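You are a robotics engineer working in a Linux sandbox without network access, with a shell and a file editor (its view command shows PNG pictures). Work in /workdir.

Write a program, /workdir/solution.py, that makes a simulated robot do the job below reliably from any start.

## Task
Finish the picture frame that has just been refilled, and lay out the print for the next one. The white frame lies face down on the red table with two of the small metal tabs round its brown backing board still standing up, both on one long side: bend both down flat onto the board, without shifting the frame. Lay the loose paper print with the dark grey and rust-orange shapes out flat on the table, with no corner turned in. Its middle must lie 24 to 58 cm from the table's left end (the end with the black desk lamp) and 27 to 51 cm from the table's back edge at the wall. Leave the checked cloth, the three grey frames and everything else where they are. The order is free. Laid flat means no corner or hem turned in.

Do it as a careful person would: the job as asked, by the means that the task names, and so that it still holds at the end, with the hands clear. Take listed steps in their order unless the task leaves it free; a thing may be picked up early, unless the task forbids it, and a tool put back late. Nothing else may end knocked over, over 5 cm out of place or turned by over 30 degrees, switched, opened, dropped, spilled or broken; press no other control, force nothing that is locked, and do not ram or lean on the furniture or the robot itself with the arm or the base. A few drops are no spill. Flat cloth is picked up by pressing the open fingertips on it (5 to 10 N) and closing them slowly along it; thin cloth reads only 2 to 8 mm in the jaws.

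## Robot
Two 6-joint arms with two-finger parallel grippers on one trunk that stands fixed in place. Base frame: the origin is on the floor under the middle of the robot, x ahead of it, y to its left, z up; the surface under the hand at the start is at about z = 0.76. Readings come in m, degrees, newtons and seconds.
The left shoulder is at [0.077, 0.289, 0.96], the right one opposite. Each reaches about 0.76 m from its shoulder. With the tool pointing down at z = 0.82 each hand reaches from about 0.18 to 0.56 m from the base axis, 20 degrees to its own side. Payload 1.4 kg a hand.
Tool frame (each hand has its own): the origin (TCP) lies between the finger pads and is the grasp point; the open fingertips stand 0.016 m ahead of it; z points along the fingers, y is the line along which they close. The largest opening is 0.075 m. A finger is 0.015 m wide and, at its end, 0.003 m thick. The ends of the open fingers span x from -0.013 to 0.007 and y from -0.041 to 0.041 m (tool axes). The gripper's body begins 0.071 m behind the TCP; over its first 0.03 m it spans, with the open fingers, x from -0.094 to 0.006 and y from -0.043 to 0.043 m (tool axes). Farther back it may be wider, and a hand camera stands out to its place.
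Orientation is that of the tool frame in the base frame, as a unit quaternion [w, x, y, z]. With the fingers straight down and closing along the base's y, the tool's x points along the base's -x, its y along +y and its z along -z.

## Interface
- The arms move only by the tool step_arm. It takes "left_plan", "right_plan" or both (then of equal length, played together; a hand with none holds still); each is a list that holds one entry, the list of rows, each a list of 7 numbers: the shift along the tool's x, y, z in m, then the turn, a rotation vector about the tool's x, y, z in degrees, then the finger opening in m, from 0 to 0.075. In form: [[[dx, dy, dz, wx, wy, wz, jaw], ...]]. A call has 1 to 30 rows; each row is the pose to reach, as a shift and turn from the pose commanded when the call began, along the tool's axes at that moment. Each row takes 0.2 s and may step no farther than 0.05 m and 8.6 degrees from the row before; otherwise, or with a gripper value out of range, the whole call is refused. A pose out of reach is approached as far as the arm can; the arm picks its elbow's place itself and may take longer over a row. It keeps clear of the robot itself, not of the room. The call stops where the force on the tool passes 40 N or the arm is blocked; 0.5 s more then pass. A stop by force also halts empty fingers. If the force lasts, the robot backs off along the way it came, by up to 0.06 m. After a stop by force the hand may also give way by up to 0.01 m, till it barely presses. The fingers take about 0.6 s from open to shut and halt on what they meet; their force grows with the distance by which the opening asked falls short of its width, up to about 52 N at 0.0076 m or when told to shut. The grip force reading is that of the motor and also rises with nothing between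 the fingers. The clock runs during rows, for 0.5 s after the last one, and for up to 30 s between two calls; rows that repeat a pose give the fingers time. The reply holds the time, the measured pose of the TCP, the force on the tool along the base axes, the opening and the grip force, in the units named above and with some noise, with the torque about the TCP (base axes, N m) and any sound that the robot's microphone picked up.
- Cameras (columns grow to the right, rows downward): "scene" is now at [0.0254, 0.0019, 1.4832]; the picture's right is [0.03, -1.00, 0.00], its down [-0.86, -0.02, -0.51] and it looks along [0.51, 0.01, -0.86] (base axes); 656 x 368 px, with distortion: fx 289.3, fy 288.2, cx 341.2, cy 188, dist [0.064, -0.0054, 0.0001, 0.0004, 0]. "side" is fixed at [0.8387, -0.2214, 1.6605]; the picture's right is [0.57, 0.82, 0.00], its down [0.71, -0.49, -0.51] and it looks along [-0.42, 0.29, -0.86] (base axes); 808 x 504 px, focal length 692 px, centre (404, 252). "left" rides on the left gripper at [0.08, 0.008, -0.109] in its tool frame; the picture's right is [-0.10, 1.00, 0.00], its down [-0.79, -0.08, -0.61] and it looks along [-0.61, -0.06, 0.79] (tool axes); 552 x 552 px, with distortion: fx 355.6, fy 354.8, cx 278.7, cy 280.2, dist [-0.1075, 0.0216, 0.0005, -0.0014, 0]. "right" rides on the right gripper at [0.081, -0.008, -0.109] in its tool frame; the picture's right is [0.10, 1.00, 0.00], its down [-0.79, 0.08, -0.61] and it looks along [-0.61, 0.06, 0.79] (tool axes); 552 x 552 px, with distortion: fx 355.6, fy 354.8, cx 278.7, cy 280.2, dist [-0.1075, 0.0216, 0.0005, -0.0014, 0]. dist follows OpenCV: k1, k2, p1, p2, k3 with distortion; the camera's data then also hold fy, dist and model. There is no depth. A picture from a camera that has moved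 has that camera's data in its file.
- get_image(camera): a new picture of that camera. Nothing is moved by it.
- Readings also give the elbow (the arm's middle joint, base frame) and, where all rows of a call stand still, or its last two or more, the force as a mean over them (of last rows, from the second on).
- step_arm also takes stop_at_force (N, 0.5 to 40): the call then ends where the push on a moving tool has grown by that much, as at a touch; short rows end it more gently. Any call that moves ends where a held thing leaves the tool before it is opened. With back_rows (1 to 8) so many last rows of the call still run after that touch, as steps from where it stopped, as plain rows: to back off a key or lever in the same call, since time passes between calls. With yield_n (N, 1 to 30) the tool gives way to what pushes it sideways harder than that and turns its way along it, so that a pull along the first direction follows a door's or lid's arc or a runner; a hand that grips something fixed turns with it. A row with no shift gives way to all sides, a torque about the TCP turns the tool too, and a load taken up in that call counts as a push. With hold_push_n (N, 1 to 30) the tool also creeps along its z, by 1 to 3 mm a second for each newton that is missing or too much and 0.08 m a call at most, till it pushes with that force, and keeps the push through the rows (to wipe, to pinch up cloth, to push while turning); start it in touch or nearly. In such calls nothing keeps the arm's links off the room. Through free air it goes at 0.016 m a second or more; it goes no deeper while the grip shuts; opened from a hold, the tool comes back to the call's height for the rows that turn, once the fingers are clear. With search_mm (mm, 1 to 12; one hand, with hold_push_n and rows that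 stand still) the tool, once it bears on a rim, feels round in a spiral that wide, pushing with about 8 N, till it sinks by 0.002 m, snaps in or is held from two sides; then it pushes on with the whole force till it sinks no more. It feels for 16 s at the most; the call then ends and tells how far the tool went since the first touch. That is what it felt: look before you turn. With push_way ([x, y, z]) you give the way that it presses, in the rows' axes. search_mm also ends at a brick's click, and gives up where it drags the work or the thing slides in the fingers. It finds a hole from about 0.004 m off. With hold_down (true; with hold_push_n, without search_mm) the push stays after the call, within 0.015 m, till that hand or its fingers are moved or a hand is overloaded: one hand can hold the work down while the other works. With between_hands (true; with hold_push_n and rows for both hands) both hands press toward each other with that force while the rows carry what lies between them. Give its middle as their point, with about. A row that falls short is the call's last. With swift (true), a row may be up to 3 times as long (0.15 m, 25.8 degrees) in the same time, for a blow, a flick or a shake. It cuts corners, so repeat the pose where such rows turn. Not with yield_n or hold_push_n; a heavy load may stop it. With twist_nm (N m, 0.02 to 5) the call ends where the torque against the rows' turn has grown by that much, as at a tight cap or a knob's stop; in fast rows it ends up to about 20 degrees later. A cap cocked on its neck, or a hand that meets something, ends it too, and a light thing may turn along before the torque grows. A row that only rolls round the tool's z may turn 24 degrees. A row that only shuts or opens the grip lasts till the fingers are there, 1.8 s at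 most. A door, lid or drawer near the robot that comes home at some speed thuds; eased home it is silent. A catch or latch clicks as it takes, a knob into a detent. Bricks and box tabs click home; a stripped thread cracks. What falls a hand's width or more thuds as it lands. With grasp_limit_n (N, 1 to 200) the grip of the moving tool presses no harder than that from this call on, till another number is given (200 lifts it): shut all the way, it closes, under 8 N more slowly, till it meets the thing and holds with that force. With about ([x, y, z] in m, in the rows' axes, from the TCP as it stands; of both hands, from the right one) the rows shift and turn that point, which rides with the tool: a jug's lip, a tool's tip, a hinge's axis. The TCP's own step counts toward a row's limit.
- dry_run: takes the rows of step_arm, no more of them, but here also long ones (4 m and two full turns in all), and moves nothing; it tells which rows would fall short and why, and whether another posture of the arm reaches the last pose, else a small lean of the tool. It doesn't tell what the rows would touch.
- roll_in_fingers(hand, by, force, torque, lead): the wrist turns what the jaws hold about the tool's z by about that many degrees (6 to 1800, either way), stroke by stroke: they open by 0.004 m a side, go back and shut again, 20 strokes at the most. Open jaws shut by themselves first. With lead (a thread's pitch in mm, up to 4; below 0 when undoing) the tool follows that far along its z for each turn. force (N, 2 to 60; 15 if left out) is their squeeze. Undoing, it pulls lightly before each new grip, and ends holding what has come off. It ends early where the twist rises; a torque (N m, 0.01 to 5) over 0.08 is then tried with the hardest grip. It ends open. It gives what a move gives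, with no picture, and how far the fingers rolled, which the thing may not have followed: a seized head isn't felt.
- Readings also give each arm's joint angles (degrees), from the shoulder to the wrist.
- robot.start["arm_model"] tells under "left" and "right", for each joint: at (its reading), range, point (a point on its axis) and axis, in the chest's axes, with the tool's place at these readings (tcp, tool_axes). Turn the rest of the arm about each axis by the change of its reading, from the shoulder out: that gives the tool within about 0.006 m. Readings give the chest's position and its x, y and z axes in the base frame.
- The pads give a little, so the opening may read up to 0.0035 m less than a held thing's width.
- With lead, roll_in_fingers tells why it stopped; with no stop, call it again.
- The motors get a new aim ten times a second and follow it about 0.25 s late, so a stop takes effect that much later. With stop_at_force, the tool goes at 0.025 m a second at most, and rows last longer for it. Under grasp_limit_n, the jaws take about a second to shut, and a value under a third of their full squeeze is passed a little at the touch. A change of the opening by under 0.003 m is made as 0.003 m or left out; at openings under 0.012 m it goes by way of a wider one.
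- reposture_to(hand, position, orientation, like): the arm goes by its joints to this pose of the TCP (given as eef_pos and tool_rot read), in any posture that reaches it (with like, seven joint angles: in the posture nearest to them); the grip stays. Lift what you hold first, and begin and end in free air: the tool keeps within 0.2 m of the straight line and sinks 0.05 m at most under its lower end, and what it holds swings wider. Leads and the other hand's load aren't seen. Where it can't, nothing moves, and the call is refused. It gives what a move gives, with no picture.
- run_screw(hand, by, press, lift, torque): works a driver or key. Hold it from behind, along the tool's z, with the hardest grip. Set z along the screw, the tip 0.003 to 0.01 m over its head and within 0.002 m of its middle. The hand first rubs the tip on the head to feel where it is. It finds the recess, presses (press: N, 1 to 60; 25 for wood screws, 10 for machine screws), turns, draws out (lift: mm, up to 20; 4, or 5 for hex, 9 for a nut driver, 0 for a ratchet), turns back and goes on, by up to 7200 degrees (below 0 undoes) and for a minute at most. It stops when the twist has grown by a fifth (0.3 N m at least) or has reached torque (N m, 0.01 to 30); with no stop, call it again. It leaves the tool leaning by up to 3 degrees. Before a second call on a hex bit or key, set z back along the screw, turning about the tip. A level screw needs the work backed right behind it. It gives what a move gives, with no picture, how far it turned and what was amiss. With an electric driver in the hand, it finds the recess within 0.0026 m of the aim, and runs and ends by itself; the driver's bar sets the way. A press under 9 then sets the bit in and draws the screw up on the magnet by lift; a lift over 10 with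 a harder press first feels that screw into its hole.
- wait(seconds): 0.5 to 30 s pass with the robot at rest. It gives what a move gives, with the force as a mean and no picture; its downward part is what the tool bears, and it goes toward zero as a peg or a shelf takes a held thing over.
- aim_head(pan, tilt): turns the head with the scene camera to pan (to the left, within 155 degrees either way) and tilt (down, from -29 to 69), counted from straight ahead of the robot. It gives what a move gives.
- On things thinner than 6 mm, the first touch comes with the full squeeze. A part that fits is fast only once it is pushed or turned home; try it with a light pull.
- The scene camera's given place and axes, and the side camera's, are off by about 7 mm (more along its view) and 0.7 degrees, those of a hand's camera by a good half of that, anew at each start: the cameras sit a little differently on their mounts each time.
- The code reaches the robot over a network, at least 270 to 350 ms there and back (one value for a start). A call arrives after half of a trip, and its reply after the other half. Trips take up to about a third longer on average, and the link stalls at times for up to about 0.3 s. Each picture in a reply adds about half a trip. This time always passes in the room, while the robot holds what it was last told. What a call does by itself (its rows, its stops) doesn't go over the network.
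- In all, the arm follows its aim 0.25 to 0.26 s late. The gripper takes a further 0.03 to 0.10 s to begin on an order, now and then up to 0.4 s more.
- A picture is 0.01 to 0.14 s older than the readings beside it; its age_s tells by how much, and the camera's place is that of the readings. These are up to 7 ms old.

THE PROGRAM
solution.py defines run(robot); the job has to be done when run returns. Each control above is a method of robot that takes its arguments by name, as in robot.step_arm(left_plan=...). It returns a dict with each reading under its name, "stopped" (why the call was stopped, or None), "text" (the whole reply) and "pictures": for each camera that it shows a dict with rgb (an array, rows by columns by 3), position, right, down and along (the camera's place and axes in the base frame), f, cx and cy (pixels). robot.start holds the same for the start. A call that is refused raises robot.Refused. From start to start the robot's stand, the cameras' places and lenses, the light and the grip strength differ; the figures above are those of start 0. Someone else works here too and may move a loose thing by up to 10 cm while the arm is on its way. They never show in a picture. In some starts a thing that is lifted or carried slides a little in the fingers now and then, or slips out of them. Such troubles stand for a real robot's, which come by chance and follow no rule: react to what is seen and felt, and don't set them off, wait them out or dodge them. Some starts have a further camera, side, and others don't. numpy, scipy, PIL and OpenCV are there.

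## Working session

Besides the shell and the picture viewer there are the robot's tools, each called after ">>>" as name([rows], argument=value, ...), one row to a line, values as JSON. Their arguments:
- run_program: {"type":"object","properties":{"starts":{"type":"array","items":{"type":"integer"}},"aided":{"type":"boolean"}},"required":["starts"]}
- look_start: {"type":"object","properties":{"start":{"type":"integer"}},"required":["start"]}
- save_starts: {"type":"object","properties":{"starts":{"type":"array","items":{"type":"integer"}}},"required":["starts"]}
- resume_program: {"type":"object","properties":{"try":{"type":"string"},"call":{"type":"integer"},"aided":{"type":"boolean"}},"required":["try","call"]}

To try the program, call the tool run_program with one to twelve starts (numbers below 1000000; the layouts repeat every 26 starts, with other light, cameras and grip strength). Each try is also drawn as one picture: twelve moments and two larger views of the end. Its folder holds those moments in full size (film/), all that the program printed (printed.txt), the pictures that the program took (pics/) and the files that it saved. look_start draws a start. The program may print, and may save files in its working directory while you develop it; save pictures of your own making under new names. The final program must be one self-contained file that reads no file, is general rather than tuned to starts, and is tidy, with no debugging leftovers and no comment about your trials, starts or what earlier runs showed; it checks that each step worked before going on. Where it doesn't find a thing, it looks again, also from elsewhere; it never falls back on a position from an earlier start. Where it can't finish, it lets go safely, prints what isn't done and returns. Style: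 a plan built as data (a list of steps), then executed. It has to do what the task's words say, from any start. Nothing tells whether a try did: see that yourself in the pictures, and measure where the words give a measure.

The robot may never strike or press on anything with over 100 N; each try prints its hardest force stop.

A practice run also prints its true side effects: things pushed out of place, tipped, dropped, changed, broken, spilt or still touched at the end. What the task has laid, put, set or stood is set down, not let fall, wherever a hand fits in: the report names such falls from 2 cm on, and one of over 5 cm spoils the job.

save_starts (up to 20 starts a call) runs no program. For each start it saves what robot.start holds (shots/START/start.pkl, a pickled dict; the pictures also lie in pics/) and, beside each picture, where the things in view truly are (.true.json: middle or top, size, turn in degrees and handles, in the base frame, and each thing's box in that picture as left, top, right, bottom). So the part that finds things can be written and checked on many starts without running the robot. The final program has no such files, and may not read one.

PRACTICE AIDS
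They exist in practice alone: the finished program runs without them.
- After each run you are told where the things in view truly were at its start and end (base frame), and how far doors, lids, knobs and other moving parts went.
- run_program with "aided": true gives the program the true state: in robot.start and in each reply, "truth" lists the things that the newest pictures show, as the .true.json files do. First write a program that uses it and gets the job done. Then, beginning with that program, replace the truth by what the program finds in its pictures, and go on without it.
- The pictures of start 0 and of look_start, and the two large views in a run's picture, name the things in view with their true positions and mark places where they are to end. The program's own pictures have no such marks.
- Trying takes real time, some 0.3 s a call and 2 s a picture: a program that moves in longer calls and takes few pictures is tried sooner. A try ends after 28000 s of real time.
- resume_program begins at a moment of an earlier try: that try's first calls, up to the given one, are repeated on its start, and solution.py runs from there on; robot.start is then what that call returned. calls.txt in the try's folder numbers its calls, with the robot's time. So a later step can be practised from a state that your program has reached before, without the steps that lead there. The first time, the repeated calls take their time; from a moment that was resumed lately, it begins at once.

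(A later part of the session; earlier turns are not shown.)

```bash
cd /workdir && cat prog.py | sed -n 1,420p
```

```text
"""Bend the white frame's two standing tabs flat, and slide the print to its place.

The right hand does the tabs.  The frame is too light to push against, so each
tab is pinched and tipped over about its root, then pressed down; the hand
camera steers by the frame's rim, and the head camera sees that the frame stays
put.  The left hand draws the print across the table under a fingertip.
"""
from collections import Counter, namedtuple
from functools import partial

import cv2
import numpy as np
from scipy.ndimage import gaussian_filter1d, label, median_filter
from scipy.optimize import least_squares
from scipy.spatial.transform import Rotation

# Lengths are in metres, angles in degrees and forces in newtons.
TABLE_Z = 0.76
TABLE_TINT = (0.34, -0.13)              # logarithms of its red and its blue over its green
SHEET = np.array([0.297, 0.210])        # the print and the backing board are A4
FROM_LEFT_END = (0.24, 0.58)            # where the print's middle has to lie
FROM_BACK_EDGE = (0.27, 0.51)

# Frame axes: u along the long sides, v across, z up from the top of the rim.
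RIM_HEIGHT = 0.016
RIM_OUTER = np.array([0.160, 0.116])
RIM_INNER = np.array([0.1505, 0.1065])
BOARD_Z = -0.004
TAB_ROOT = 0.1065
TAB_LENGTH = 0.012
LEANING = 55                            # a tab bent this far can be pressed down
FLAT = 10
ROLLS = (14, 11, 10, 9, 9, 0, 0, 0)     # stages in which the wrist rolls with a pinched tab
SINK_PER_DEGREE = 0.00007               # keeps the rolling hand from lifting the frame

FINGERTIP = np.array([0.0, 0.0, 0.016])  # middle of the fingers' ends, tool axes
TIP_HALF_WIDTH = 0.0055
TIP_THICKNESS = 0.003
HAND_OUTLINE = np.array([[0.006, 0.005, 0.020], [0.006, 0.009, -0.012], [0.006, 0.027, -0.054],
                         [0.006, 0.027, -0.064], [0.006, 0.041, -0.066], [0.006, 0.036, -0.103]])
WIDE_OPEN = 0.075
SHOULDER = {"left": np.array([0.06, 0.30]), "right": np.array([0.06, -0.30])}
PARK = {"left": np.array([0.25, 0.38, 0.98]), "right": np.array([0.25, -0.45, 0.98])}
HEAD_AIMS = [(5, 52), (-8, 56), (18, 50), (5, 44), (5, 62)]
UP = np.array([0.0, 0.0, 1.0])

Rect = namedtuple("Rect", "centre size yaw")
Sheet = namedtuple("Sheet", "rect top mask")
Tab = namedtuple("Tab", "u side")
Step = namedtuple("Step", "name is_done action arguments attempts")


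class Setback(Exception):
    """Something is not as the step needs it; the step may be tried anew."""


# ---------------------------------------------------------------- geometry

def unit(vector):
    return vector / np.linalg.norm(vector)


def turn(axis, degrees):
    return Rotation.from_euler(axis, degrees, degrees=True).as_matrix()


def plane_axes(yaw):
    return turn("z", yaw)[:2, :2]


def pointing_down(yaw=0.0, lean=0.0):
    """Tool axes with the fingers down, leaning forward by `lean` along `yaw`."""
    return turn("z", yaw) @ turn("y", -lean) @ np.diag([-1.0, 1.0, -1.0])


def reach_of(hand, points):
    return np.linalg.norm(points[..., :2] - SHOULDER[hand], axis=-1)


def lean_for(reach, less=0.0):
    """How far the fingers lean forward at this reach, to keep the joints off their ends."""
    return float(np.clip(160 * (reach - 0.38) - less, 0, 38))


def grid(first, second, z):
    a, b = np.meshgrid(first, second, indexing="ij")
    return np.stack([a, b, np.full_like(a, z)], -1)


# ---------------------------------------------------------------- pictures

def tints(rgb):
    """How much redder and how much bluer than green each pixel is."""
    return (np.log((rgb[..., k] + 4) / (rgb[..., 1] + 4)) for k in (0, 2))


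def without_cast(rgb):
    """The picture with its colours scaled so that the table has its own tint."""
    smooth = cv2.GaussianBlur(rgb, (0, 0), 1.5)
    red, blue = tints(smooth)
    table = (red + blue > 0.08) & (red - blue > 0.2) & (smooth[..., 1] > 35)
    if table.mean() < 0.02:
        return rgb
    casts = [np.median(red[table]) - TABLE_TINT[0], 0, np.median(blue[table]) - TABLE_TINT[1]]
    return rgb / np.exp(casts, dtype=np.float32)


class View:
    """A picture together with its camera's pose and lens."""

    def __init__(self, picture):
        self.rgb = without_cast(np.array(picture["rgb"], np.float32))
        self.position = np.array(picture["position"], float)
        axes = np.array([picture[name] for name in ("right", "down", "along")], float)
        self.axes = Rotation.from_matrix(axes.T).as_matrix()
        self.lens = np.array([[picture["f"], 0, picture["cx"]],
                              [0, picture.get("fy", picture["f"]), picture["cy"]],
                              [0, 0, 1]], float)
        self.dist = np.array(picture.get("dist", np.zeros(5)), float)

    def project(self, points):
        """Pixels of points in space; those far out of view land outside, on their own side."""
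        local = (np.asarray(points, float) - self.position) @ self.axes
        depth = np.maximum(local[..., 2], np.linalg.norm(local[..., :2], axis=-1) / 1.7)
        x, y = local[..., 0] / depth, local[..., 1] / depth
        k1, k2, p1, p2, k3 = self.dist
        r2 = x * x + y * y
        gain = 1 + r2 * (k1 + r2 * (k2 + r2 * k3))
        bent = np.stack([x * gain + 2 * p1 * x * y + p2 * (r2 + 2 * x * x),
                         y * gain + 2 * p2 * x * y + p1 * (r2 + 2 * y * y)], -1)
        return bent * np.diag(self.lens)[:2] + self.lens[:2, 2]

    def rays(self, pixels):
        """Lines of sight through the pixels, in the camera's axes."""
        flat = cv2.undistortPointsIter(np.asarray(pixels, float).reshape(-1, 1, 2), self.lens,
                                       self.dist, None, None, (3, 20, 1e-7))[:, 0]
        return np.c_[flat, np.ones(len(flat))]

    def refer_to(self, origin, axes):
        """Count the camera's pose from another origin, along other axes."""
        self.position, self.axes = (self.position - origin) @ axes, axes.T @ self.axes

    def blank(self, outline):
        """Leave out what lies within an outline of points in space."""
        corners = np.round(self.project(outline)).astype(np.int32)
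        self.rgb[cv2.fillPoly(np.zeros(self.rgb.shape[:2], np.uint8), [corners], 1) > 0] = np.nan

    def colours(self, pixels):
        """Colours at an array of pixels; NaN outside the picture."""
        pixels = pixels.astype(np.float32)
        return cv2.remap(self.rgb, pixels[..., 0], pixels[..., 1], cv2.INTER_LINEAR,
                         borderMode=cv2.BORDER_CONSTANT, borderValue=(np.nan,) * 3)


class TopMap:
    """A picture redrawn from above on a level plane, with the colours sorted."""

    STEP = 0.0025

    def __init__(self, view, z, low=(0.08, -0.85), high=(1.25, 1.0)):
        self.low = np.array(low)
        points = grid(*(np.arange(a, b, self.STEP) for a, b in zip(low, high)), z)
        rgb = cv2.GaussianBlur(np.nan_to_num(view.colours(view.project(points))), (0, 0), 1.0)
        self.level = rgb[..., 1]
        red, blue = tints(rgb)
        self.red = (red > 0.2) & (blue > -0.3) & (self.level > 25)
        self.brown = (red > -0.02) & (red < 0.3) & (blue < -0.28)
        self.orange = (red > 0.28) & (blue < -0.36)
        self.neutral = (red < 0.1) & (blue > -0.25) & (blue < 0.04)

    def blobs(self, mask, least_width):
        """The mask's largest connected parts, without anything narrower."""
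        size = int(least_width / self.STEP) | 1
        disc = cv2.getStructuringElement(cv2.MORPH_ELLIPSE, (size, size))
        solid = cv2.morphologyEx(mask.astype(np.uint8), cv2.MORPH_OPEN, disc)
        _, labels, stats, _ = cv2.connectedComponentsWithStats(solid)
        return [labels == 1 + k for k in np.argsort(-stats[1:, cv2.CC_STAT_AREA])[:8]]

    def area(self, mask):
        return mask.sum() * self.STEP ** 2

    def rect(self, blob):
        """The smallest rectangle round a blob; its yaw is that of the long sides."""
        centre, size, yaw = cv2.minAreaRect(np.argwhere(blob).astype(np.float32))
        if size[0] < size[1]:
            size, yaw = size[::-1], yaw + 90
        return Rect(self.low + np.array(centre) * self.STEP,
                    (np.array(size) + 1) * self.STEP, (yaw + 90) % 180 - 90)

    def holds(self, mask, points):
        cells = np.round((points - self.low) / self.STEP).astype(int)
        cells = np.clip(cells, 0, np.array(mask.shape) - 1)
        return mask[cells[..., 0], cells[..., 1]]


def hull(blob):
    filled = np.zeros(blob.shape, np.uint8)
    cv2.fillConvexPoly(filled, cv2.convexHull(cv2.findNonZero(blob.astype(np.uint8))), 1)
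    return filled > 0


def find_zone(view):
    """The part of the table where the print's middle has to end."""
    top = TopMap(view, TABLE_Z)
    for blob in top.blobs(top.red, 0.02)[:1]:
        table = top.rect(blob)
        if table.size[0] > 1.0 and table.size[1] > 0.6:
            yaw = table.yaw % 180 - 90
            corner = table.size[::-1] / 2
            spans = np.array([FROM_BACK_EDGE, FROM_LEFT_END])
            centre = table.centre + plane_axes(yaw) @ (corner - spans.mean(1))
            return Rect(centre, spans[:, 1] - spans[:, 0], yaw)
    return None


def find_board(view):
    """The frame's brown backing board."""
    top = TopMap(view, TABLE_Z + RIM_HEIGHT + BOARD_Z)
    for blob in top.blobs(top.brown, 0.02):
        board = top.rect(blob)
        if np.all(abs(board.size - SHEET) < 0.03) and top.area(blob) > 0.8 * board.size.prod():
            return board
    return None


def find_print(view):
    """The pale sheet that has an orange shape on it."""
    top = TopMap(view, TABLE_Z)
    if not top.red.any():
        return None
    pale = top.neutral & (top.level > 1.3 * np.median(top.level[top.red]))
    shapes = top.blobs(top.orange, 0.03)
    for blob in top.blobs(pale, 0.012):
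        mask, rect = hull(blob), top.rect(blob)
        if (np.all(abs(rect.size - SHEET) < 0.04)
                and any((shape & mask).sum() > 0.8 * shape.sum() for shape in shapes)):
            return Sheet(rect, top, mask)
    return None


def has_left_its_place(sheet, view):
    """Whether bare table now shows where the sheet lay, from the same head position."""
    top = TopMap(view, TABLE_Z)
    bare = top.red & (top.level > 0.6 * np.median(top.level[top.red]))
    return any(top.area(blob) > 0.001 for blob in top.blobs(bare & sheet.mask, 0.012))


def touch_point(sheet, travel):
    """A point well inside the sheet, within reach and toward the side that will lead."""
    half = SHEET / 2 - 0.015
    local = grid(np.linspace(-half[0], half[0], 55), np.linspace(-half[1], half[1], 37), 0)
    local = local[..., :2].reshape(-1, 2)
    levers = local @ plane_axes(sheet.rect.yaw).T
    way = unit(travel)
    inset = (SHEET / 2 - abs(local)).min(1)
    reach = reach_of("left", sheet.rect.centre + levers)
    cost = (abs(levers @ [-way[1], way[0]]) + np.maximum(0, 0.05 - levers @ way)
            + 6 * np.maximum(0, 0.04 - inset) + 3 * np.maximum(0, reach - 0.56)
            + 20 * np.maximum(0, reach - 0.62))
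    return sheet.rect.centre + levers[cost.argmin()]


def rim_edges(view, reach):
    """Points on the rim's edges within `reach` pixels of where the view expects them.

    Gives the pixels, and for each a point on its edge and the edge's direction.
    """
    pixels, anchors, directions = [], [], []
    steps = np.arange(-reach - 4, reach + 4.1, 0.5)
    for axis, sign in ((0, -1), (0, 1), (1, -1), (1, 1)):
        outward, along = sign * np.eye(3)[axis], np.eye(3)[1 - axis]
        run = np.arange(0.006 - RIM_INNER[1 - axis], RIM_INNER[1 - axis] - 0.005, 0.003)
        edges = [(RIM_INNER[axis], 1)]
        if view.position @ outward < RIM_OUTER[axis] - 0.003:    # the outer wall is hidden
            edges.append((RIM_OUTER[axis], -1))
        for distance, white_way in edges:
            points = outward * distance + run[:, None] * along
            expected = view.project(points)
            inside = ((expected > 3) & (expected < np.array(view.rgb.shape[1::-1]) - 4)).all(1)
            if inside.sum() < 3:
                continue
            points, expected = points[inside], expected[inside]
            tangent = view.project(points + 0.001 * along) - expected
            normal = tangent[:, ::-1] * [1, -1] / np.linalg.norm(tangent, axis=1)[:, None]
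            to_white = view.project(points + 0.001 * white_way * outward) - expected
            normal *= np.sign((normal * to_white).sum(1))[:, None]
            profiles = view.colours(expected[:, None] + steps[:, None] * normal[:, None])
            slopes = np.nan_to_num(gaussian_filter1d(profiles.min(-1), 1.5, axis=1, order=1))
            for start, way, profile, slope in zip(expected, normal, profiles, slopes):
                j = 8 + slope[8:-8].argmax()
                before, peak, after = slope[j - 1:j + 2]
                (red, green, blue), dark = profile[j + 4], profile[j - 4].min()
                if (peak > max(before, after) and red < 1.12 * green and blue > 0.78 * green
                        and min(red, green, blue) > max(1.45 * dark, 45)):
                    offset = steps[j] + 0.25 * (before - after) / (before - 2 * peak + after)
                    pixels.append(start + offset * way)
                    anchors.append(outward * distance)
                    directions.append(along)
    return np.array(pixels), np.array(anchors), np.array(directions)


def fit_to_rim(view, pivot, shift_spread, turn_spread, reaches=(34, 14, 5, 3)):
    """Shift the view and turn it about `pivot` until the rim lies where it is seen.

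    Gives the shift, the turn and the sides of the frame that then agree, as (u, v) signs.
    """
    offset, axes = view.position - pivot, view.axes
    spreads = np.r_[np.ones(3) * shift_spread, np.ones(3) * np.radians(turn_spread)]

    def posed(change):
        rotation = Rotation.from_rotvec(change[3:]).as_matrix()
        return pivot + change[:3] + rotation @ offset, rotation @ axes

    def misses(change):
        position, camera = posed(change)
        normals = np.cross(anchors - position, directions) @ camera
        return view.lens[0, 0] * (normals * rays).sum(1) / np.hypot(*normals.T[:2])

    change = np.zeros(6)
    for reach in reaches:
        pixels, anchors, directions = rim_edges(view, reach)
        if len(pixels) < 20:
            return change[:3], np.eye(3), set()
        rays = view.rays(pixels)
        _, edge, counts = np.unique(anchors, axis=0, return_inverse=True, return_counts=True)
        trust = 5 / np.sqrt(np.maximum(counts[edge.ravel()], 20))
        for k in range(1, 5):
            weights = trust / np.hypot(1, misses(change) / max(0.5, reach / 2 / k))
            change = least_squares(lambda c: np.r_[weights * misses(c), c / spreads], change,
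                                   x_scale=[0.01] * 3 + [0.05] * 3, method="lm").x
        view.position, view.axes = posed(change)
    agreeing = Counter(tuple(np.sign(anchor[:2])) for anchor in anchors[abs(misses(change)) < 1.2])
    sides = {side for side, count in agreeing.items() if count >= 10}
    return change[:3], Rotation.from_rotvec(change[3:]).as_matrix(), sides


def board_offset(view):
    """How far from its expected place the board lies in a view in frame axes."""
    top = TopMap(view, BOARD_Z, (-0.32, -0.28), (0.32, 0.28))
    window = tuple(int(n) | 1 for n in SHEET[::-1] / top.STEP)
    score = top.brown.astype(np.float32) - top.red
    cover = cv2.blur(score, window, borderType=cv2.BORDER_CONSTANT)
    if cover.max() < 0.4:
        raise Setback("the hand camera does not show the backing board")
    best = np.argwhere(cover > cover.max() - 0.005).mean(0)
    return np.r_[top.low + best * top.STEP, 0]


def standing_tabs(view, around):
    """Tabs near u = `around` that show dark against the white rim."""
    us = np.arange(max(around - 0.08, -0.135), min(around + 0.08, 0.135), 0.0005)
    tabs = []
    for side in (-1, 1):
        points = grid(us, np.linspace(0.004, 0.007, 5), side * TAB_ROOT)[..., [0, 2, 1]]
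        light = view.colours(view.project(points)).min(-1).mean(1)
        runs, count = label(light < 0.6 * median_filter(np.nan_to_num(light), 61))
        spans = [us[runs == 1 + k] for k in range(count)]
        tabs += [Tab(span.mean(), side) for span in spans if 0.002 < np.ptp(span) < 0.009]
    return tabs


def tab_tip(angle):
    """The v and z of a tab's free end, when it stands at `angle` to the board."""
    return (TAB_ROOT - TAB_LENGTH * np.cos(np.radians(angle)),
            BOARD_Z + TAB_LENGTH * np.sin(np.radians(angle)))


def tab_angle(view, tab):
    """A tab's angle to the board, by how far it shows grey over the board.

    One that shows over neither board nor rim lies before the dark gap between them.
    """
    if any(other.side == tab.side and abs(other.u - tab.u) < 0.01
           for other in standing_tabs(view, tab.u)):
        return 90
    us, vs = tab.u + np.arange(-0.012, 0.012, 0.0004), np.arange(0.088, 0.1045, 0.0002)
    rgb = view.colours(view.project(grid(us, tab.side * vs, BOARD_Z)))
    if np.isnan(rgb).any():
        raise Setback("the tab is out of sight")
    bluish = cv2.GaussianBlur(np.log((rgb[..., 2] + 4) / (rgb[..., 0] + 4)), (0, 0), 1.5)
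    grey = (bluish - np.median(bluish, axis=0) > 0.3)[abs(us - tab.u) < 0.007].sum(0) >= 4
    if grey.sum() < 4:
        return LEANING
    angles = np.arange(0, 70)
    v, z = tab_tip(angles)
    eye_v, eye_z = tab.side * view.position[1], view.position[2]
    seen_at = eye_v + (v - eye_v) * (eye_z - BOARD_Z) / (eye_z - z)
    return float(np.interp(vs[grey][0], seen_at, angles))


def finger_end(view, expected, way):
    """The pixel at the end of a dark finger that points along `way`."""
    across = np.array([-way[1], way[0]])
    steps = np.arange(-36, 36.1, 0.25)
    pixels = expected + steps[:, None, None] * way + steps[None, :, None] * across
    patch = view.colours(pixels)[..., 0]
    threshold = np.mean(np.percentile(patch, (4, 70)))
    count, labels = cv2.connectedComponents((patch < threshold).astype(np.uint8))
    entering = np.bincount(labels[0], minlength=count + 1)[1:]
    finger = labels == 1 + entering.argmax()
    rows = np.nonzero(finger.sum(1) >= 12)[0]
    if len(rows) < 20:
        raise Setback("the fingertips cannot be made out")
    column = np.nonzero(finger[rows[-9]])[0].mean()
    return expected + steps[rows[-1]] * way + (steps[0] + 0.25 * column) * across


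def fingertip_error(view, position, axes, gap):
    """Where the camera sees the open fingertips, from where they are read, in tool axes."""
    span = np.array([0, gap + TIP_THICKNESS, 0])
    front = FINGERTIP + [TIP_HALF_WIDTH, 0, 0]
    ends = []
    for side in (-0.5, 0.5):
        point = position + axes @ (front + side * span)
        expected = view.project(point)
        way = view.project(point + 0.001 * axes[:, 2]) - expected
        ends.append(finger_end(view, expected, way / np.linalg.norm(way)))
    rays = view.rays(ends) @ view.axes.T @ axes
    depths = np.linalg.lstsq(np.stack([-rays[0], rays[1]], 1), span, rcond=None)[0]
    error = (view.position - position) @ axes + depths @ rays / 2 - front
```

```bash
cd /workdir && cat prog.py | sed -n 420,870p
```

```text
    error = (view.position - position) @ axes + depths @ rays / 2 - front
    if np.linalg.norm(error) > 0.028:
        raise Setback("the fingertips are not seen where they should be")
    return error


# ---------------------------------------------------------------- the robot

class Arm:
    """One arm, moved by the place of its fingertips and the axes of its tool."""

    def __init__(self, robot, hand):
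        self.robot, self.hand = robot, hand
        self.reading = robot.start
        self.jaw = min(WIDE_OPEN, self.read("finger_gap"))

    def read(self, name):
        return self.reading[f"{self.hand}_{name}"]

    @property
    def tcp(self):
        return np.array(self.read("eef_pos"))

    @property
    def axes(self):
        return Rotation.from_quat(np.roll(self.read("tool_rot"), -1)).as_matrix()

    @property
    def tip(self):
        return self.tcp + self.axes @ FINGERTIP

    def outline(self, error):
        """The hand's outline as its own camera sees it."""
        half = HAND_OUTLINE + [0, self.read("finger_gap") / 2, 0]
        return self.tcp + (np.r_[half, half[::-1] * [1, -1, 1]] + error) @ self.axes.T

    def view(self):
        return View(self.robot.get_image(camera=self.hand)["pictures"][self.hand])

    def follow(self, poses, jaw=None, stride=0.04, rest=1, **options):
        """Go through the (tip, axes) poses in straight lines, then rest for some rows."""
        self.jaw = self.jaw if jaw is None else jaw
        path, tip, axes = [], self.tip, self.axes
        for next_tip, next_axes in poses:
            swing = Rotation.from_matrix(axes.T @ next_axes).as_rotvec()
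            count = int(np.ceil(max(1, np.linalg.norm(next_tip - tip) / stride,
                                    np.degrees(np.linalg.norm(swing)) / 7)))
            for share in np.arange(1, count + 1) / count:
                between = axes @ Rotation.from_rotvec(share * swing).as_matrix()
                path.append((tip + share * (next_tip - tip) - between @ FINGERTIP, between))
            tip, axes = next_tip, next_axes
        path += path[-1:] * rest
        tcp, axes = self.tcp, self.axes
        for first in range(0, len(path), 30):
            part = path[first:first + 30]
            rows = [np.r_[(place - tcp) @ axes,
                          Rotation.from_matrix(axes.T @ between).as_rotvec(degrees=True),
                          self.jaw].tolist() for place, between in part]
            self.reading = self.robot.step_arm(**{f"{self.hand}_plan": [rows]}, **options)
            if self.reading["stopped"]:
                raise Setback(f"the {self.hand} arm was stopped: {self.reading['stopped']}")
            tcp, axes = part[-1]

    def go(self, tip, axes, **options):
        """Move through free air, and make sure of having arrived."""
        for allowed in (0.012, 0.015, 0.025):
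            self.follow([(tip, axes)], **options)
            if np.linalg.norm(self.tip - tip) < allowed:
                return
        raise Setback(f"the {self.hand} hand does not reach {np.round(tip, 2)}")

    def shift(self, by, **options):
        self.follow([(self.tip + by, self.axes)], **options)

    def grip(self, jaw):
        self.shift(np.zeros(3), jaw=jaw, rest=2)

    def press(self, force, rest, way=-UP, along=(0, 0, 0)):
        """Bear down with `force`, standing still or sliding along."""
        self.follow([(self.tip + along, self.axes)], stride=0.015, rest=rest,
                    hold_push_n=force, push_way=(unit(way) @ self.axes).tolist())

    @property
    def is_up(self):
        return self.tip[2] > TABLE_Z + 0.05

    def rise(self):
        """Get clear of all that lies on the table, drawing the arm in where it falls short."""
        for drawn_in in (0.0, 0.1, 0.2):
            if not self.is_up:
                inward = drawn_in * (SHOULDER[self.hand] - self.tip[:2])
                self.shift(np.r_[inward, TABLE_Z + 0.08 - self.tip[2]])
        if not self.is_up:
            raise Setback(f"the {self.hand} hand does not come off the table")

    @property
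    def is_parked(self):
        return np.linalg.norm(self.tip - PARK[self.hand]) < 0.04

    def park(self):
        if not self.is_parked:
            self.rise()
            self.follow([(PARK[self.hand], pointing_down())])


class FrameGuide:
    """Steers a hand in the frame's axes, by what its camera sees of the rim.

    The arm's readings are put right by a shift and a turn.  Those from a wide
    view are kept as the anchor, from which close views may differ but little.
    """

    def __init__(self, arm, board):
        self.arm = arm
        self.origin = np.r_[board.centre, TABLE_Z + RIM_HEIGHT]
        self.frame_axes = turn("z", board.yaw)
        self.anchor = self.fix = (np.zeros(3), np.eye(3))
        self.tip_error = np.zeros(3)

    def to_frame(self, point):
        return (point - self.origin) @ self.frame_axes

    @property
    def tip(self):
        shift, rotation = self.fix
        axes = rotation @ self.frame_axes.T @ self.arm.axes
        return self.to_frame(self.arm.tip) + shift + axes @ self.tip_error

    def arm_pose(self, tip, axes):
        """The readings at which the fingertips have this pose in the frame's axes."""
        shift, rotation = self.fix
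        return (self.origin + self.frame_axes @ (tip - shift - axes @ self.tip_error),
                self.frame_axes @ rotation.T @ axes)

    @property
    def misread_lean(self):
        return Rotation.from_matrix(self.anchor[1]).as_rotvec(degrees=True)[1]

    def reach_to(self, point):
        return reach_of(self.arm.hand, self.origin + self.frame_axes @ point)

    def lean_at(self, point, less=0.0):
        return lean_for(self.reach_to(point), less + self.misread_lean)

    def lean_to_roll_at(self, point):
        """Close to the trunk the fingers lean back, which leaves room for the wrist to roll."""
        most = 200 * (self.reach_to(point) - 0.25) - self.misread_lean
        return min(self.lean_at(point), max(most, -10))

    def go(self, tip, **options):
        self.arm.rise()
        self.arm.go(*self.arm_pose(np.array(tip), pointing_down(lean=self.lean_at(tip))), **options)

    def look(self, long_sides, spreads=(0.002, 0.5), search=False):
        """Take a picture, correct the readings by it, and give it in frame axes.

        The rim has to show along `long_sides` and along one short side.
        """
        view = self.arm.view()
        view.blank(self.arm.outline(self.tip_error))
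        shift, rotation = self.anchor
        read_tip = self.to_frame(self.arm.tip)
        view.position = read_tip + shift + rotation @ (self.to_frame(view.position) - read_tip)
        view.axes = rotation @ self.frame_axes.T @ view.axes
        if search:
            offset = board_offset(view)
            shift, view.position = shift - offset, view.position - offset
        more_shift, more_turn, seen = fit_to_rim(view, read_tip + shift, *spreads)
        if not (seen >= {(0, side) for side in long_sides} and seen & {(-1, 0), (1, 0)}):
            raise Setback("the frame is not where it was")
        self.fix = (shift + more_shift, more_turn @ rotation)
        return view

    def lock_on(self):
        """Find the rim from high above, then the hand's own fingertips over the board."""
        self.go((-0.065, 0.008, 0.18), jaw=0.0)
        self.look((-1, 1), (0.04, 6), search=True)
        self.anchor = self.fix
        self.go((-0.06, 0.004, 0.06), jaw=WIDE_OPEN, rest=3)
        self.tip_error = fingertip_error(self.arm.view(), self.arm.tcp, self.arm.axes,
                                         self.arm.read("finger_gap"))

    def glide_to(self, spot, lean, jaw, stages):
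        """Come down a slope to `spot`, checking the aim at each (height, tolerance) stage.

        The joints have play, so they are kept turning one way: a miss is put right
        by backing up the slope and coming down it again.
        """
        arm, side, axes = self.arm, np.sign(spot[1]), pointing_down(lean=lean)
        slope = np.array([-0.5, 0.1 * side, 1.0])
        arm.follow([self.arm_pose(spot + height * slope, axes) for height in (0.065, 0.04)], jaw)
        self.look((side,))
        for height, tolerance in stages:
            for backing in (0.0, 0.025, 0.025, 0.025):
                by = spot + height * slope - self.tip
                way = [by + backing * slope, by] if backing else [by]
                arm.follow([(arm.tip + self.frame_axes @ leg, arm.axes) for leg in way],
                           stride=0.012, rest=2)
                self.look((side,))
                miss = abs(spot + height * slope - self.tip)
                if np.all(miss < tolerance):
                    break
            if np.any(miss > 2 * np.array(tolerance)):
                raise Setback("the fingertips cannot be brought to the tab")

    def roll(self, side, watch):
        """Roll a pinched tab inward about its root, undoing any drift of the frame on the way."""
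        arm, to_read = self.arm, self.frame_axes @ self.fix[1].T
        root = np.r_[self.tip[:2], BOARD_Z]
        lever = self.tip - root
        for angle in ROLLS:
            drift, twist = watch.drift(root)
            if not angle and np.linalg.norm(drift) < 0.0015:
                break
            roll = turn("x", side * angle)
            by = roll @ lever - lever - angle * SINK_PER_DEGREE * UP - np.clip(drift, -0.005, 0.005)
            lever, swing = roll @ lever, turn("z", -np.clip(twist, -1.5, 1.5)) @ roll
            arm.follow([(arm.tip + to_read @ by, to_read @ swing @ to_read.T @ arm.axes)])

    def let_go(self, side, upright):
        """Draw the fingers off a tab, and turn them back to `upright` once they are clear."""
        arm, away = self.arm, self.frame_axes @ [-0.005, -0.013 * side, 0.02]
        arm.grip(0.005)
        arm.follow([(arm.tip + away, arm.axes), (arm.tip + 3 * away, upright)])
        arm.rise()

    def overview(self, u):
        """Look from over the board at both long sides around `u`."""
        self.go((u, 0.008, 0.08), jaw=0.0, rest=2)
        view = self.look((-1, 1), (0.005, 1))
        self.anchor = self.fix
        return view


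class FrameWatch:
    """Tells from the head camera how far the frame has come from where it was found."""

    REACHES = (7, 4, 2, 1.5)
    ON_THE_TABLE = ((0.02, 0.02, 1e-5), (1e-3, 1e-3, 5))    # spreads of its shift and turn

    def __init__(self, head_view, board):
        self.head_view = head_view
        view = head_view()
        view.refer_to(np.r_[board.centre, TABLE_Z + RIM_HEIGHT], turn("z", board.yaw))
        fit_to_rim(view, np.zeros(3), 0.01, 1, self.REACHES)
        self.pose = view.position, view.axes

    def drift(self, point):
        """The shift of one point of the frame, in frame axes, and the frame's turn."""
        view = self.head_view()
        view.position, view.axes = self.pose
        shift, rotation, seen = fit_to_rim(view, point, *self.ON_THE_TABLE, self.REACHES)
        if len(seen) < 2:
            raise Setback("the head camera has lost the frame")
        return -shift, -Rotation.from_matrix(rotation).as_rotvec(degrees=True)[2]


# ---------------------------------------------------------------- the job

class Job:
    """What is known of the table, with the checks and actions of the steps."""

    def __init__(self, robot):
        self.robot = robot
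        self.left, self.right = Arm(robot, "left"), Arm(robot, "right")
        self.head_aim = None
        self.guide = None
        self.watch = None
        self.tabs = []
        self.angles = {}
        self.zone = None
        self.sheet = None

    def forget_places(self):
        self.guide, self.angles, self.sheet = None, {}, None

    def head_view(self, aim):
        if aim != self.head_aim:
            self.robot.aim_head(pan=aim[0], tilt=aim[1])
            self.head_aim = aim
        return View(self.robot.get_image(camera="scene")["pictures"]["scene"])

    def search(self, finder, name):
        """Look for something with the head, the arms out of the way."""
        self.clear_hands()
        for aim in HEAD_AIMS:
            found = finder(self.head_view(aim))
            if found is not None:
                return found
        raise Setback(f"{name} is not to be seen")

    def hands_are_clear(self):
        return self.left.is_parked and self.right.is_parked

    def clear_hands(self, attempt=0):
        self.left.park()
        self.right.park()

    # The tabs

    def view_frame(self, u):
        """A close view of the frame around `u`, finding the frame first if need be."""
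        if self.guide is None:
            board = self.search(find_board, "the white frame")
            self.watch = FrameWatch(partial(self.head_view, self.head_aim), board)
            guide = FrameGuide(self.right, board)
            guide.lock_on()
            self.guide = guide
        return self.guide.overview(u)

    def tabs_are_found(self):
        return len(self.tabs) == 2

    def find_tabs(self, attempt):
        """Look along both long sides for upright tabs, from other places at each attempt."""
        offset = (0.0, -0.02, 0.02)[attempt % 3]
        seen = []
        for u in (0.07 + offset, -0.07 + offset):
            for tab in standing_tabs(self.view_frame(u), u):
                if all(tab.side != other.side or abs(tab.u - other.u) > 0.015 for other in seen):
                    seen.append(tab)
        one_side = max(([tab for tab in seen if tab.side == side] for side in (1, -1)), key=len)
        if len(self.tabs) <= len(one_side) <= 2:
            self.tabs = sorted(one_side, reverse=True)

    def tab_is_within(self, index, angle):
        if index >= len(self.tabs):
            raise Setback("that tab has not been found")
        if index not in self.angles:
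            tab = self.tabs[index]
            self.angles[index] = tab_angle(self.view_frame(tab.u), tab)
        return self.angles[index] <= angle

    def tab_leans(self, index):
        return self.tab_is_within(index, LEANING)

    def tab_is_flat(self, index):
        return self.tab_is_within(index, FLAT)

    def tip_tab(self, index, attempt):
        """Pinch an upright tab and tip it over about its root."""
        arm, guide, tab = self.right, self.guide, self.tabs[index]
        del self.angles[index]
        root = np.array([tab.u, tab.side * TAB_ROOT, BOARD_Z])
        lean, empty_grip = guide.lean_to_roll_at(root), arm.read("grasp_force")
        spot = root + (0.006 + TIP_HALF_WIDTH * np.sin(np.radians(abs(lean)))) * UP
        guide.glide_to(spot, lean, 0.02 if attempt else 0.014,
                       [(0.014, (0.004, 0.002, 0.004)), (0.0, (0.003, 0.0015, 0.002))])
        upright = arm.axes
        try:
            arm.grip(0.0)
            if arm.read("grasp_force") > 1.1 * empty_grip:    # the tab is between the fingers
                guide.roll(tab.side, self.watch)
        finally:
            guide.let_go(tab.side, upright)

    def press_tab(self, index, attempt):
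        """Press a leaning tab down by its free end; one that is too steep is tipped anew."""
        if not self.tab_leans(index) or (attempt % 2 and self.angles[index] == LEANING):
            self.tip_tab(index, attempt)
            return
        arm, guide, tab = self.right, self.guide, self.tabs[index]
        v, z = tab_tip(self.angles.pop(index))
        over = np.array([tab.u, tab.side * v, z + 0.007])
        guide.glide_to(over, guide.lean_at(over, less=11), 0.0, [(0.0, (0.003, 0.001, 0.004))])
        # The soft arm springs outward as it presses, which would drag the frame along.
        homeward = np.r_[unit(SHOULDER["right"] - arm.tip[:2]), 0]
        way = 0.25 * homeward + guide.frame_axes @ [0, -0.12 * tab.side, -1]
        arm.press(min(18 + 5 * attempt, 28), rest=14, way=way)
        arm.rise()

    def frame_is_in_place(self):
        if self.watch is None:
            return False
        self.clear_hands()
        drift, twist = self.watch.drift(np.zeros(3))
        return np.linalg.norm(drift) < 0.01 and abs(twist) < 3

    # The print

    def seen_print(self):
        self.sheet = self.sheet or self.search(find_print, "the print")
        return self.sheet

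    def print_is_placed(self):
        self.zone = self.zone or self.search(find_zone, "the table's outline")
        off = (self.seen_print().rect.centre - self.zone.centre) @ plane_axes(self.zone.yaw)
        return np.all(abs(off) < self.zone.size / 2 - 0.045)

    def print_is_flat(self):
        rect, top, mask = self.seen_print()
        corners = np.array([[1, 1], [1, -1], [-1, 1], [-1, -1]]) * (SHEET / 2 - 0.015)
        return top.holds(mask, rect.centre + corners @ plane_axes(rect.yaw).T).all()

    def slide_print(self, attempt):
        """Put a fingertip on the print and draw it over the table."""
        arm, sheet, self.sheet = self.left, self.sheet, None
        travel = self.zone.centre - sheet.rect.centre
        travel -= travel * min(0.04 / np.linalg.norm(travel), 0.25)
        touch = touch_point(sheet, travel)
        outward = touch - SHOULDER["left"]
        axes = pointing_down(np.degrees(np.arctan2(outward[1], outward[0])),
                             lean_for(reach_of("left", np.array([touch, touch + travel])).max()))
        arm.follow([(np.r_[touch, TABLE_Z + 0.10], axes)], jaw=0.0)
        arm.go(np.r_[touch, TABLE_Z + 0.035], axes)
        if has_left_its_place(sheet, self.head_view(self.head_aim)):
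            raise Setback("the print is not where it was")
        arm.press(4, rest=15)
        arm.press(4, rest=2, along=np.r_[travel, 0])
        arm.rise()


# Each step has a check, the action that brings it about (if any), their arguments,
# and the number of times that the action may be tried.
PLAN = [
    Step("find the two standing tabs", Job.tabs_are_found, Job.find_tabs, (), 4),
    Step("tip the far tab over", Job.tab_leans, Job.tip_tab, (0,), 4),
    Step("press the far tab flat", Job.tab_is_flat, Job.press_tab, (0,), 5),
    Step("tip the near tab over", Job.tab_leans, Job.tip_tab, (1,), 4),
    Step("press the near tab flat", Job.tab_is_flat, Job.press_tab, (1,), 5),
    Step("see that the frame has kept its place", Job.frame_is_in_place, None, (), 0),
    Step("slide the print to its place", Job.print_is_placed, Job.slide_print, (), 6),
    Step("see that the print lies flat", Job.print_is_flat, None, (), 0),
    Step("take the hands clear", Job.hands_are_clear, Job.clear_hands, (), 2),
]


def carry_out(job, step):
    """Act until the step's check holds or its attempts are used up."""
    attempts = setbacks = 0
    while setbacks < 4:
        try:
            if step.is_done(job, *step.arguments):
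                return True
            if attempts == step.attempts:
                return False
            step.action(job, *step.arguments, attempts)
            attempts += 1
        except (Setback, ValueError, job.robot.Refused) as reason:
            print(f"{step.name}: {reason}")
            setbacks += 1
            job.forget_places()
    return False


def run(robot):
    job = Job(robot)
    undone = [step.name for step in PLAN if not carry_out(job, step)]
    print("Not done: " + "; ".join(undone) if undone else "Done.")
```

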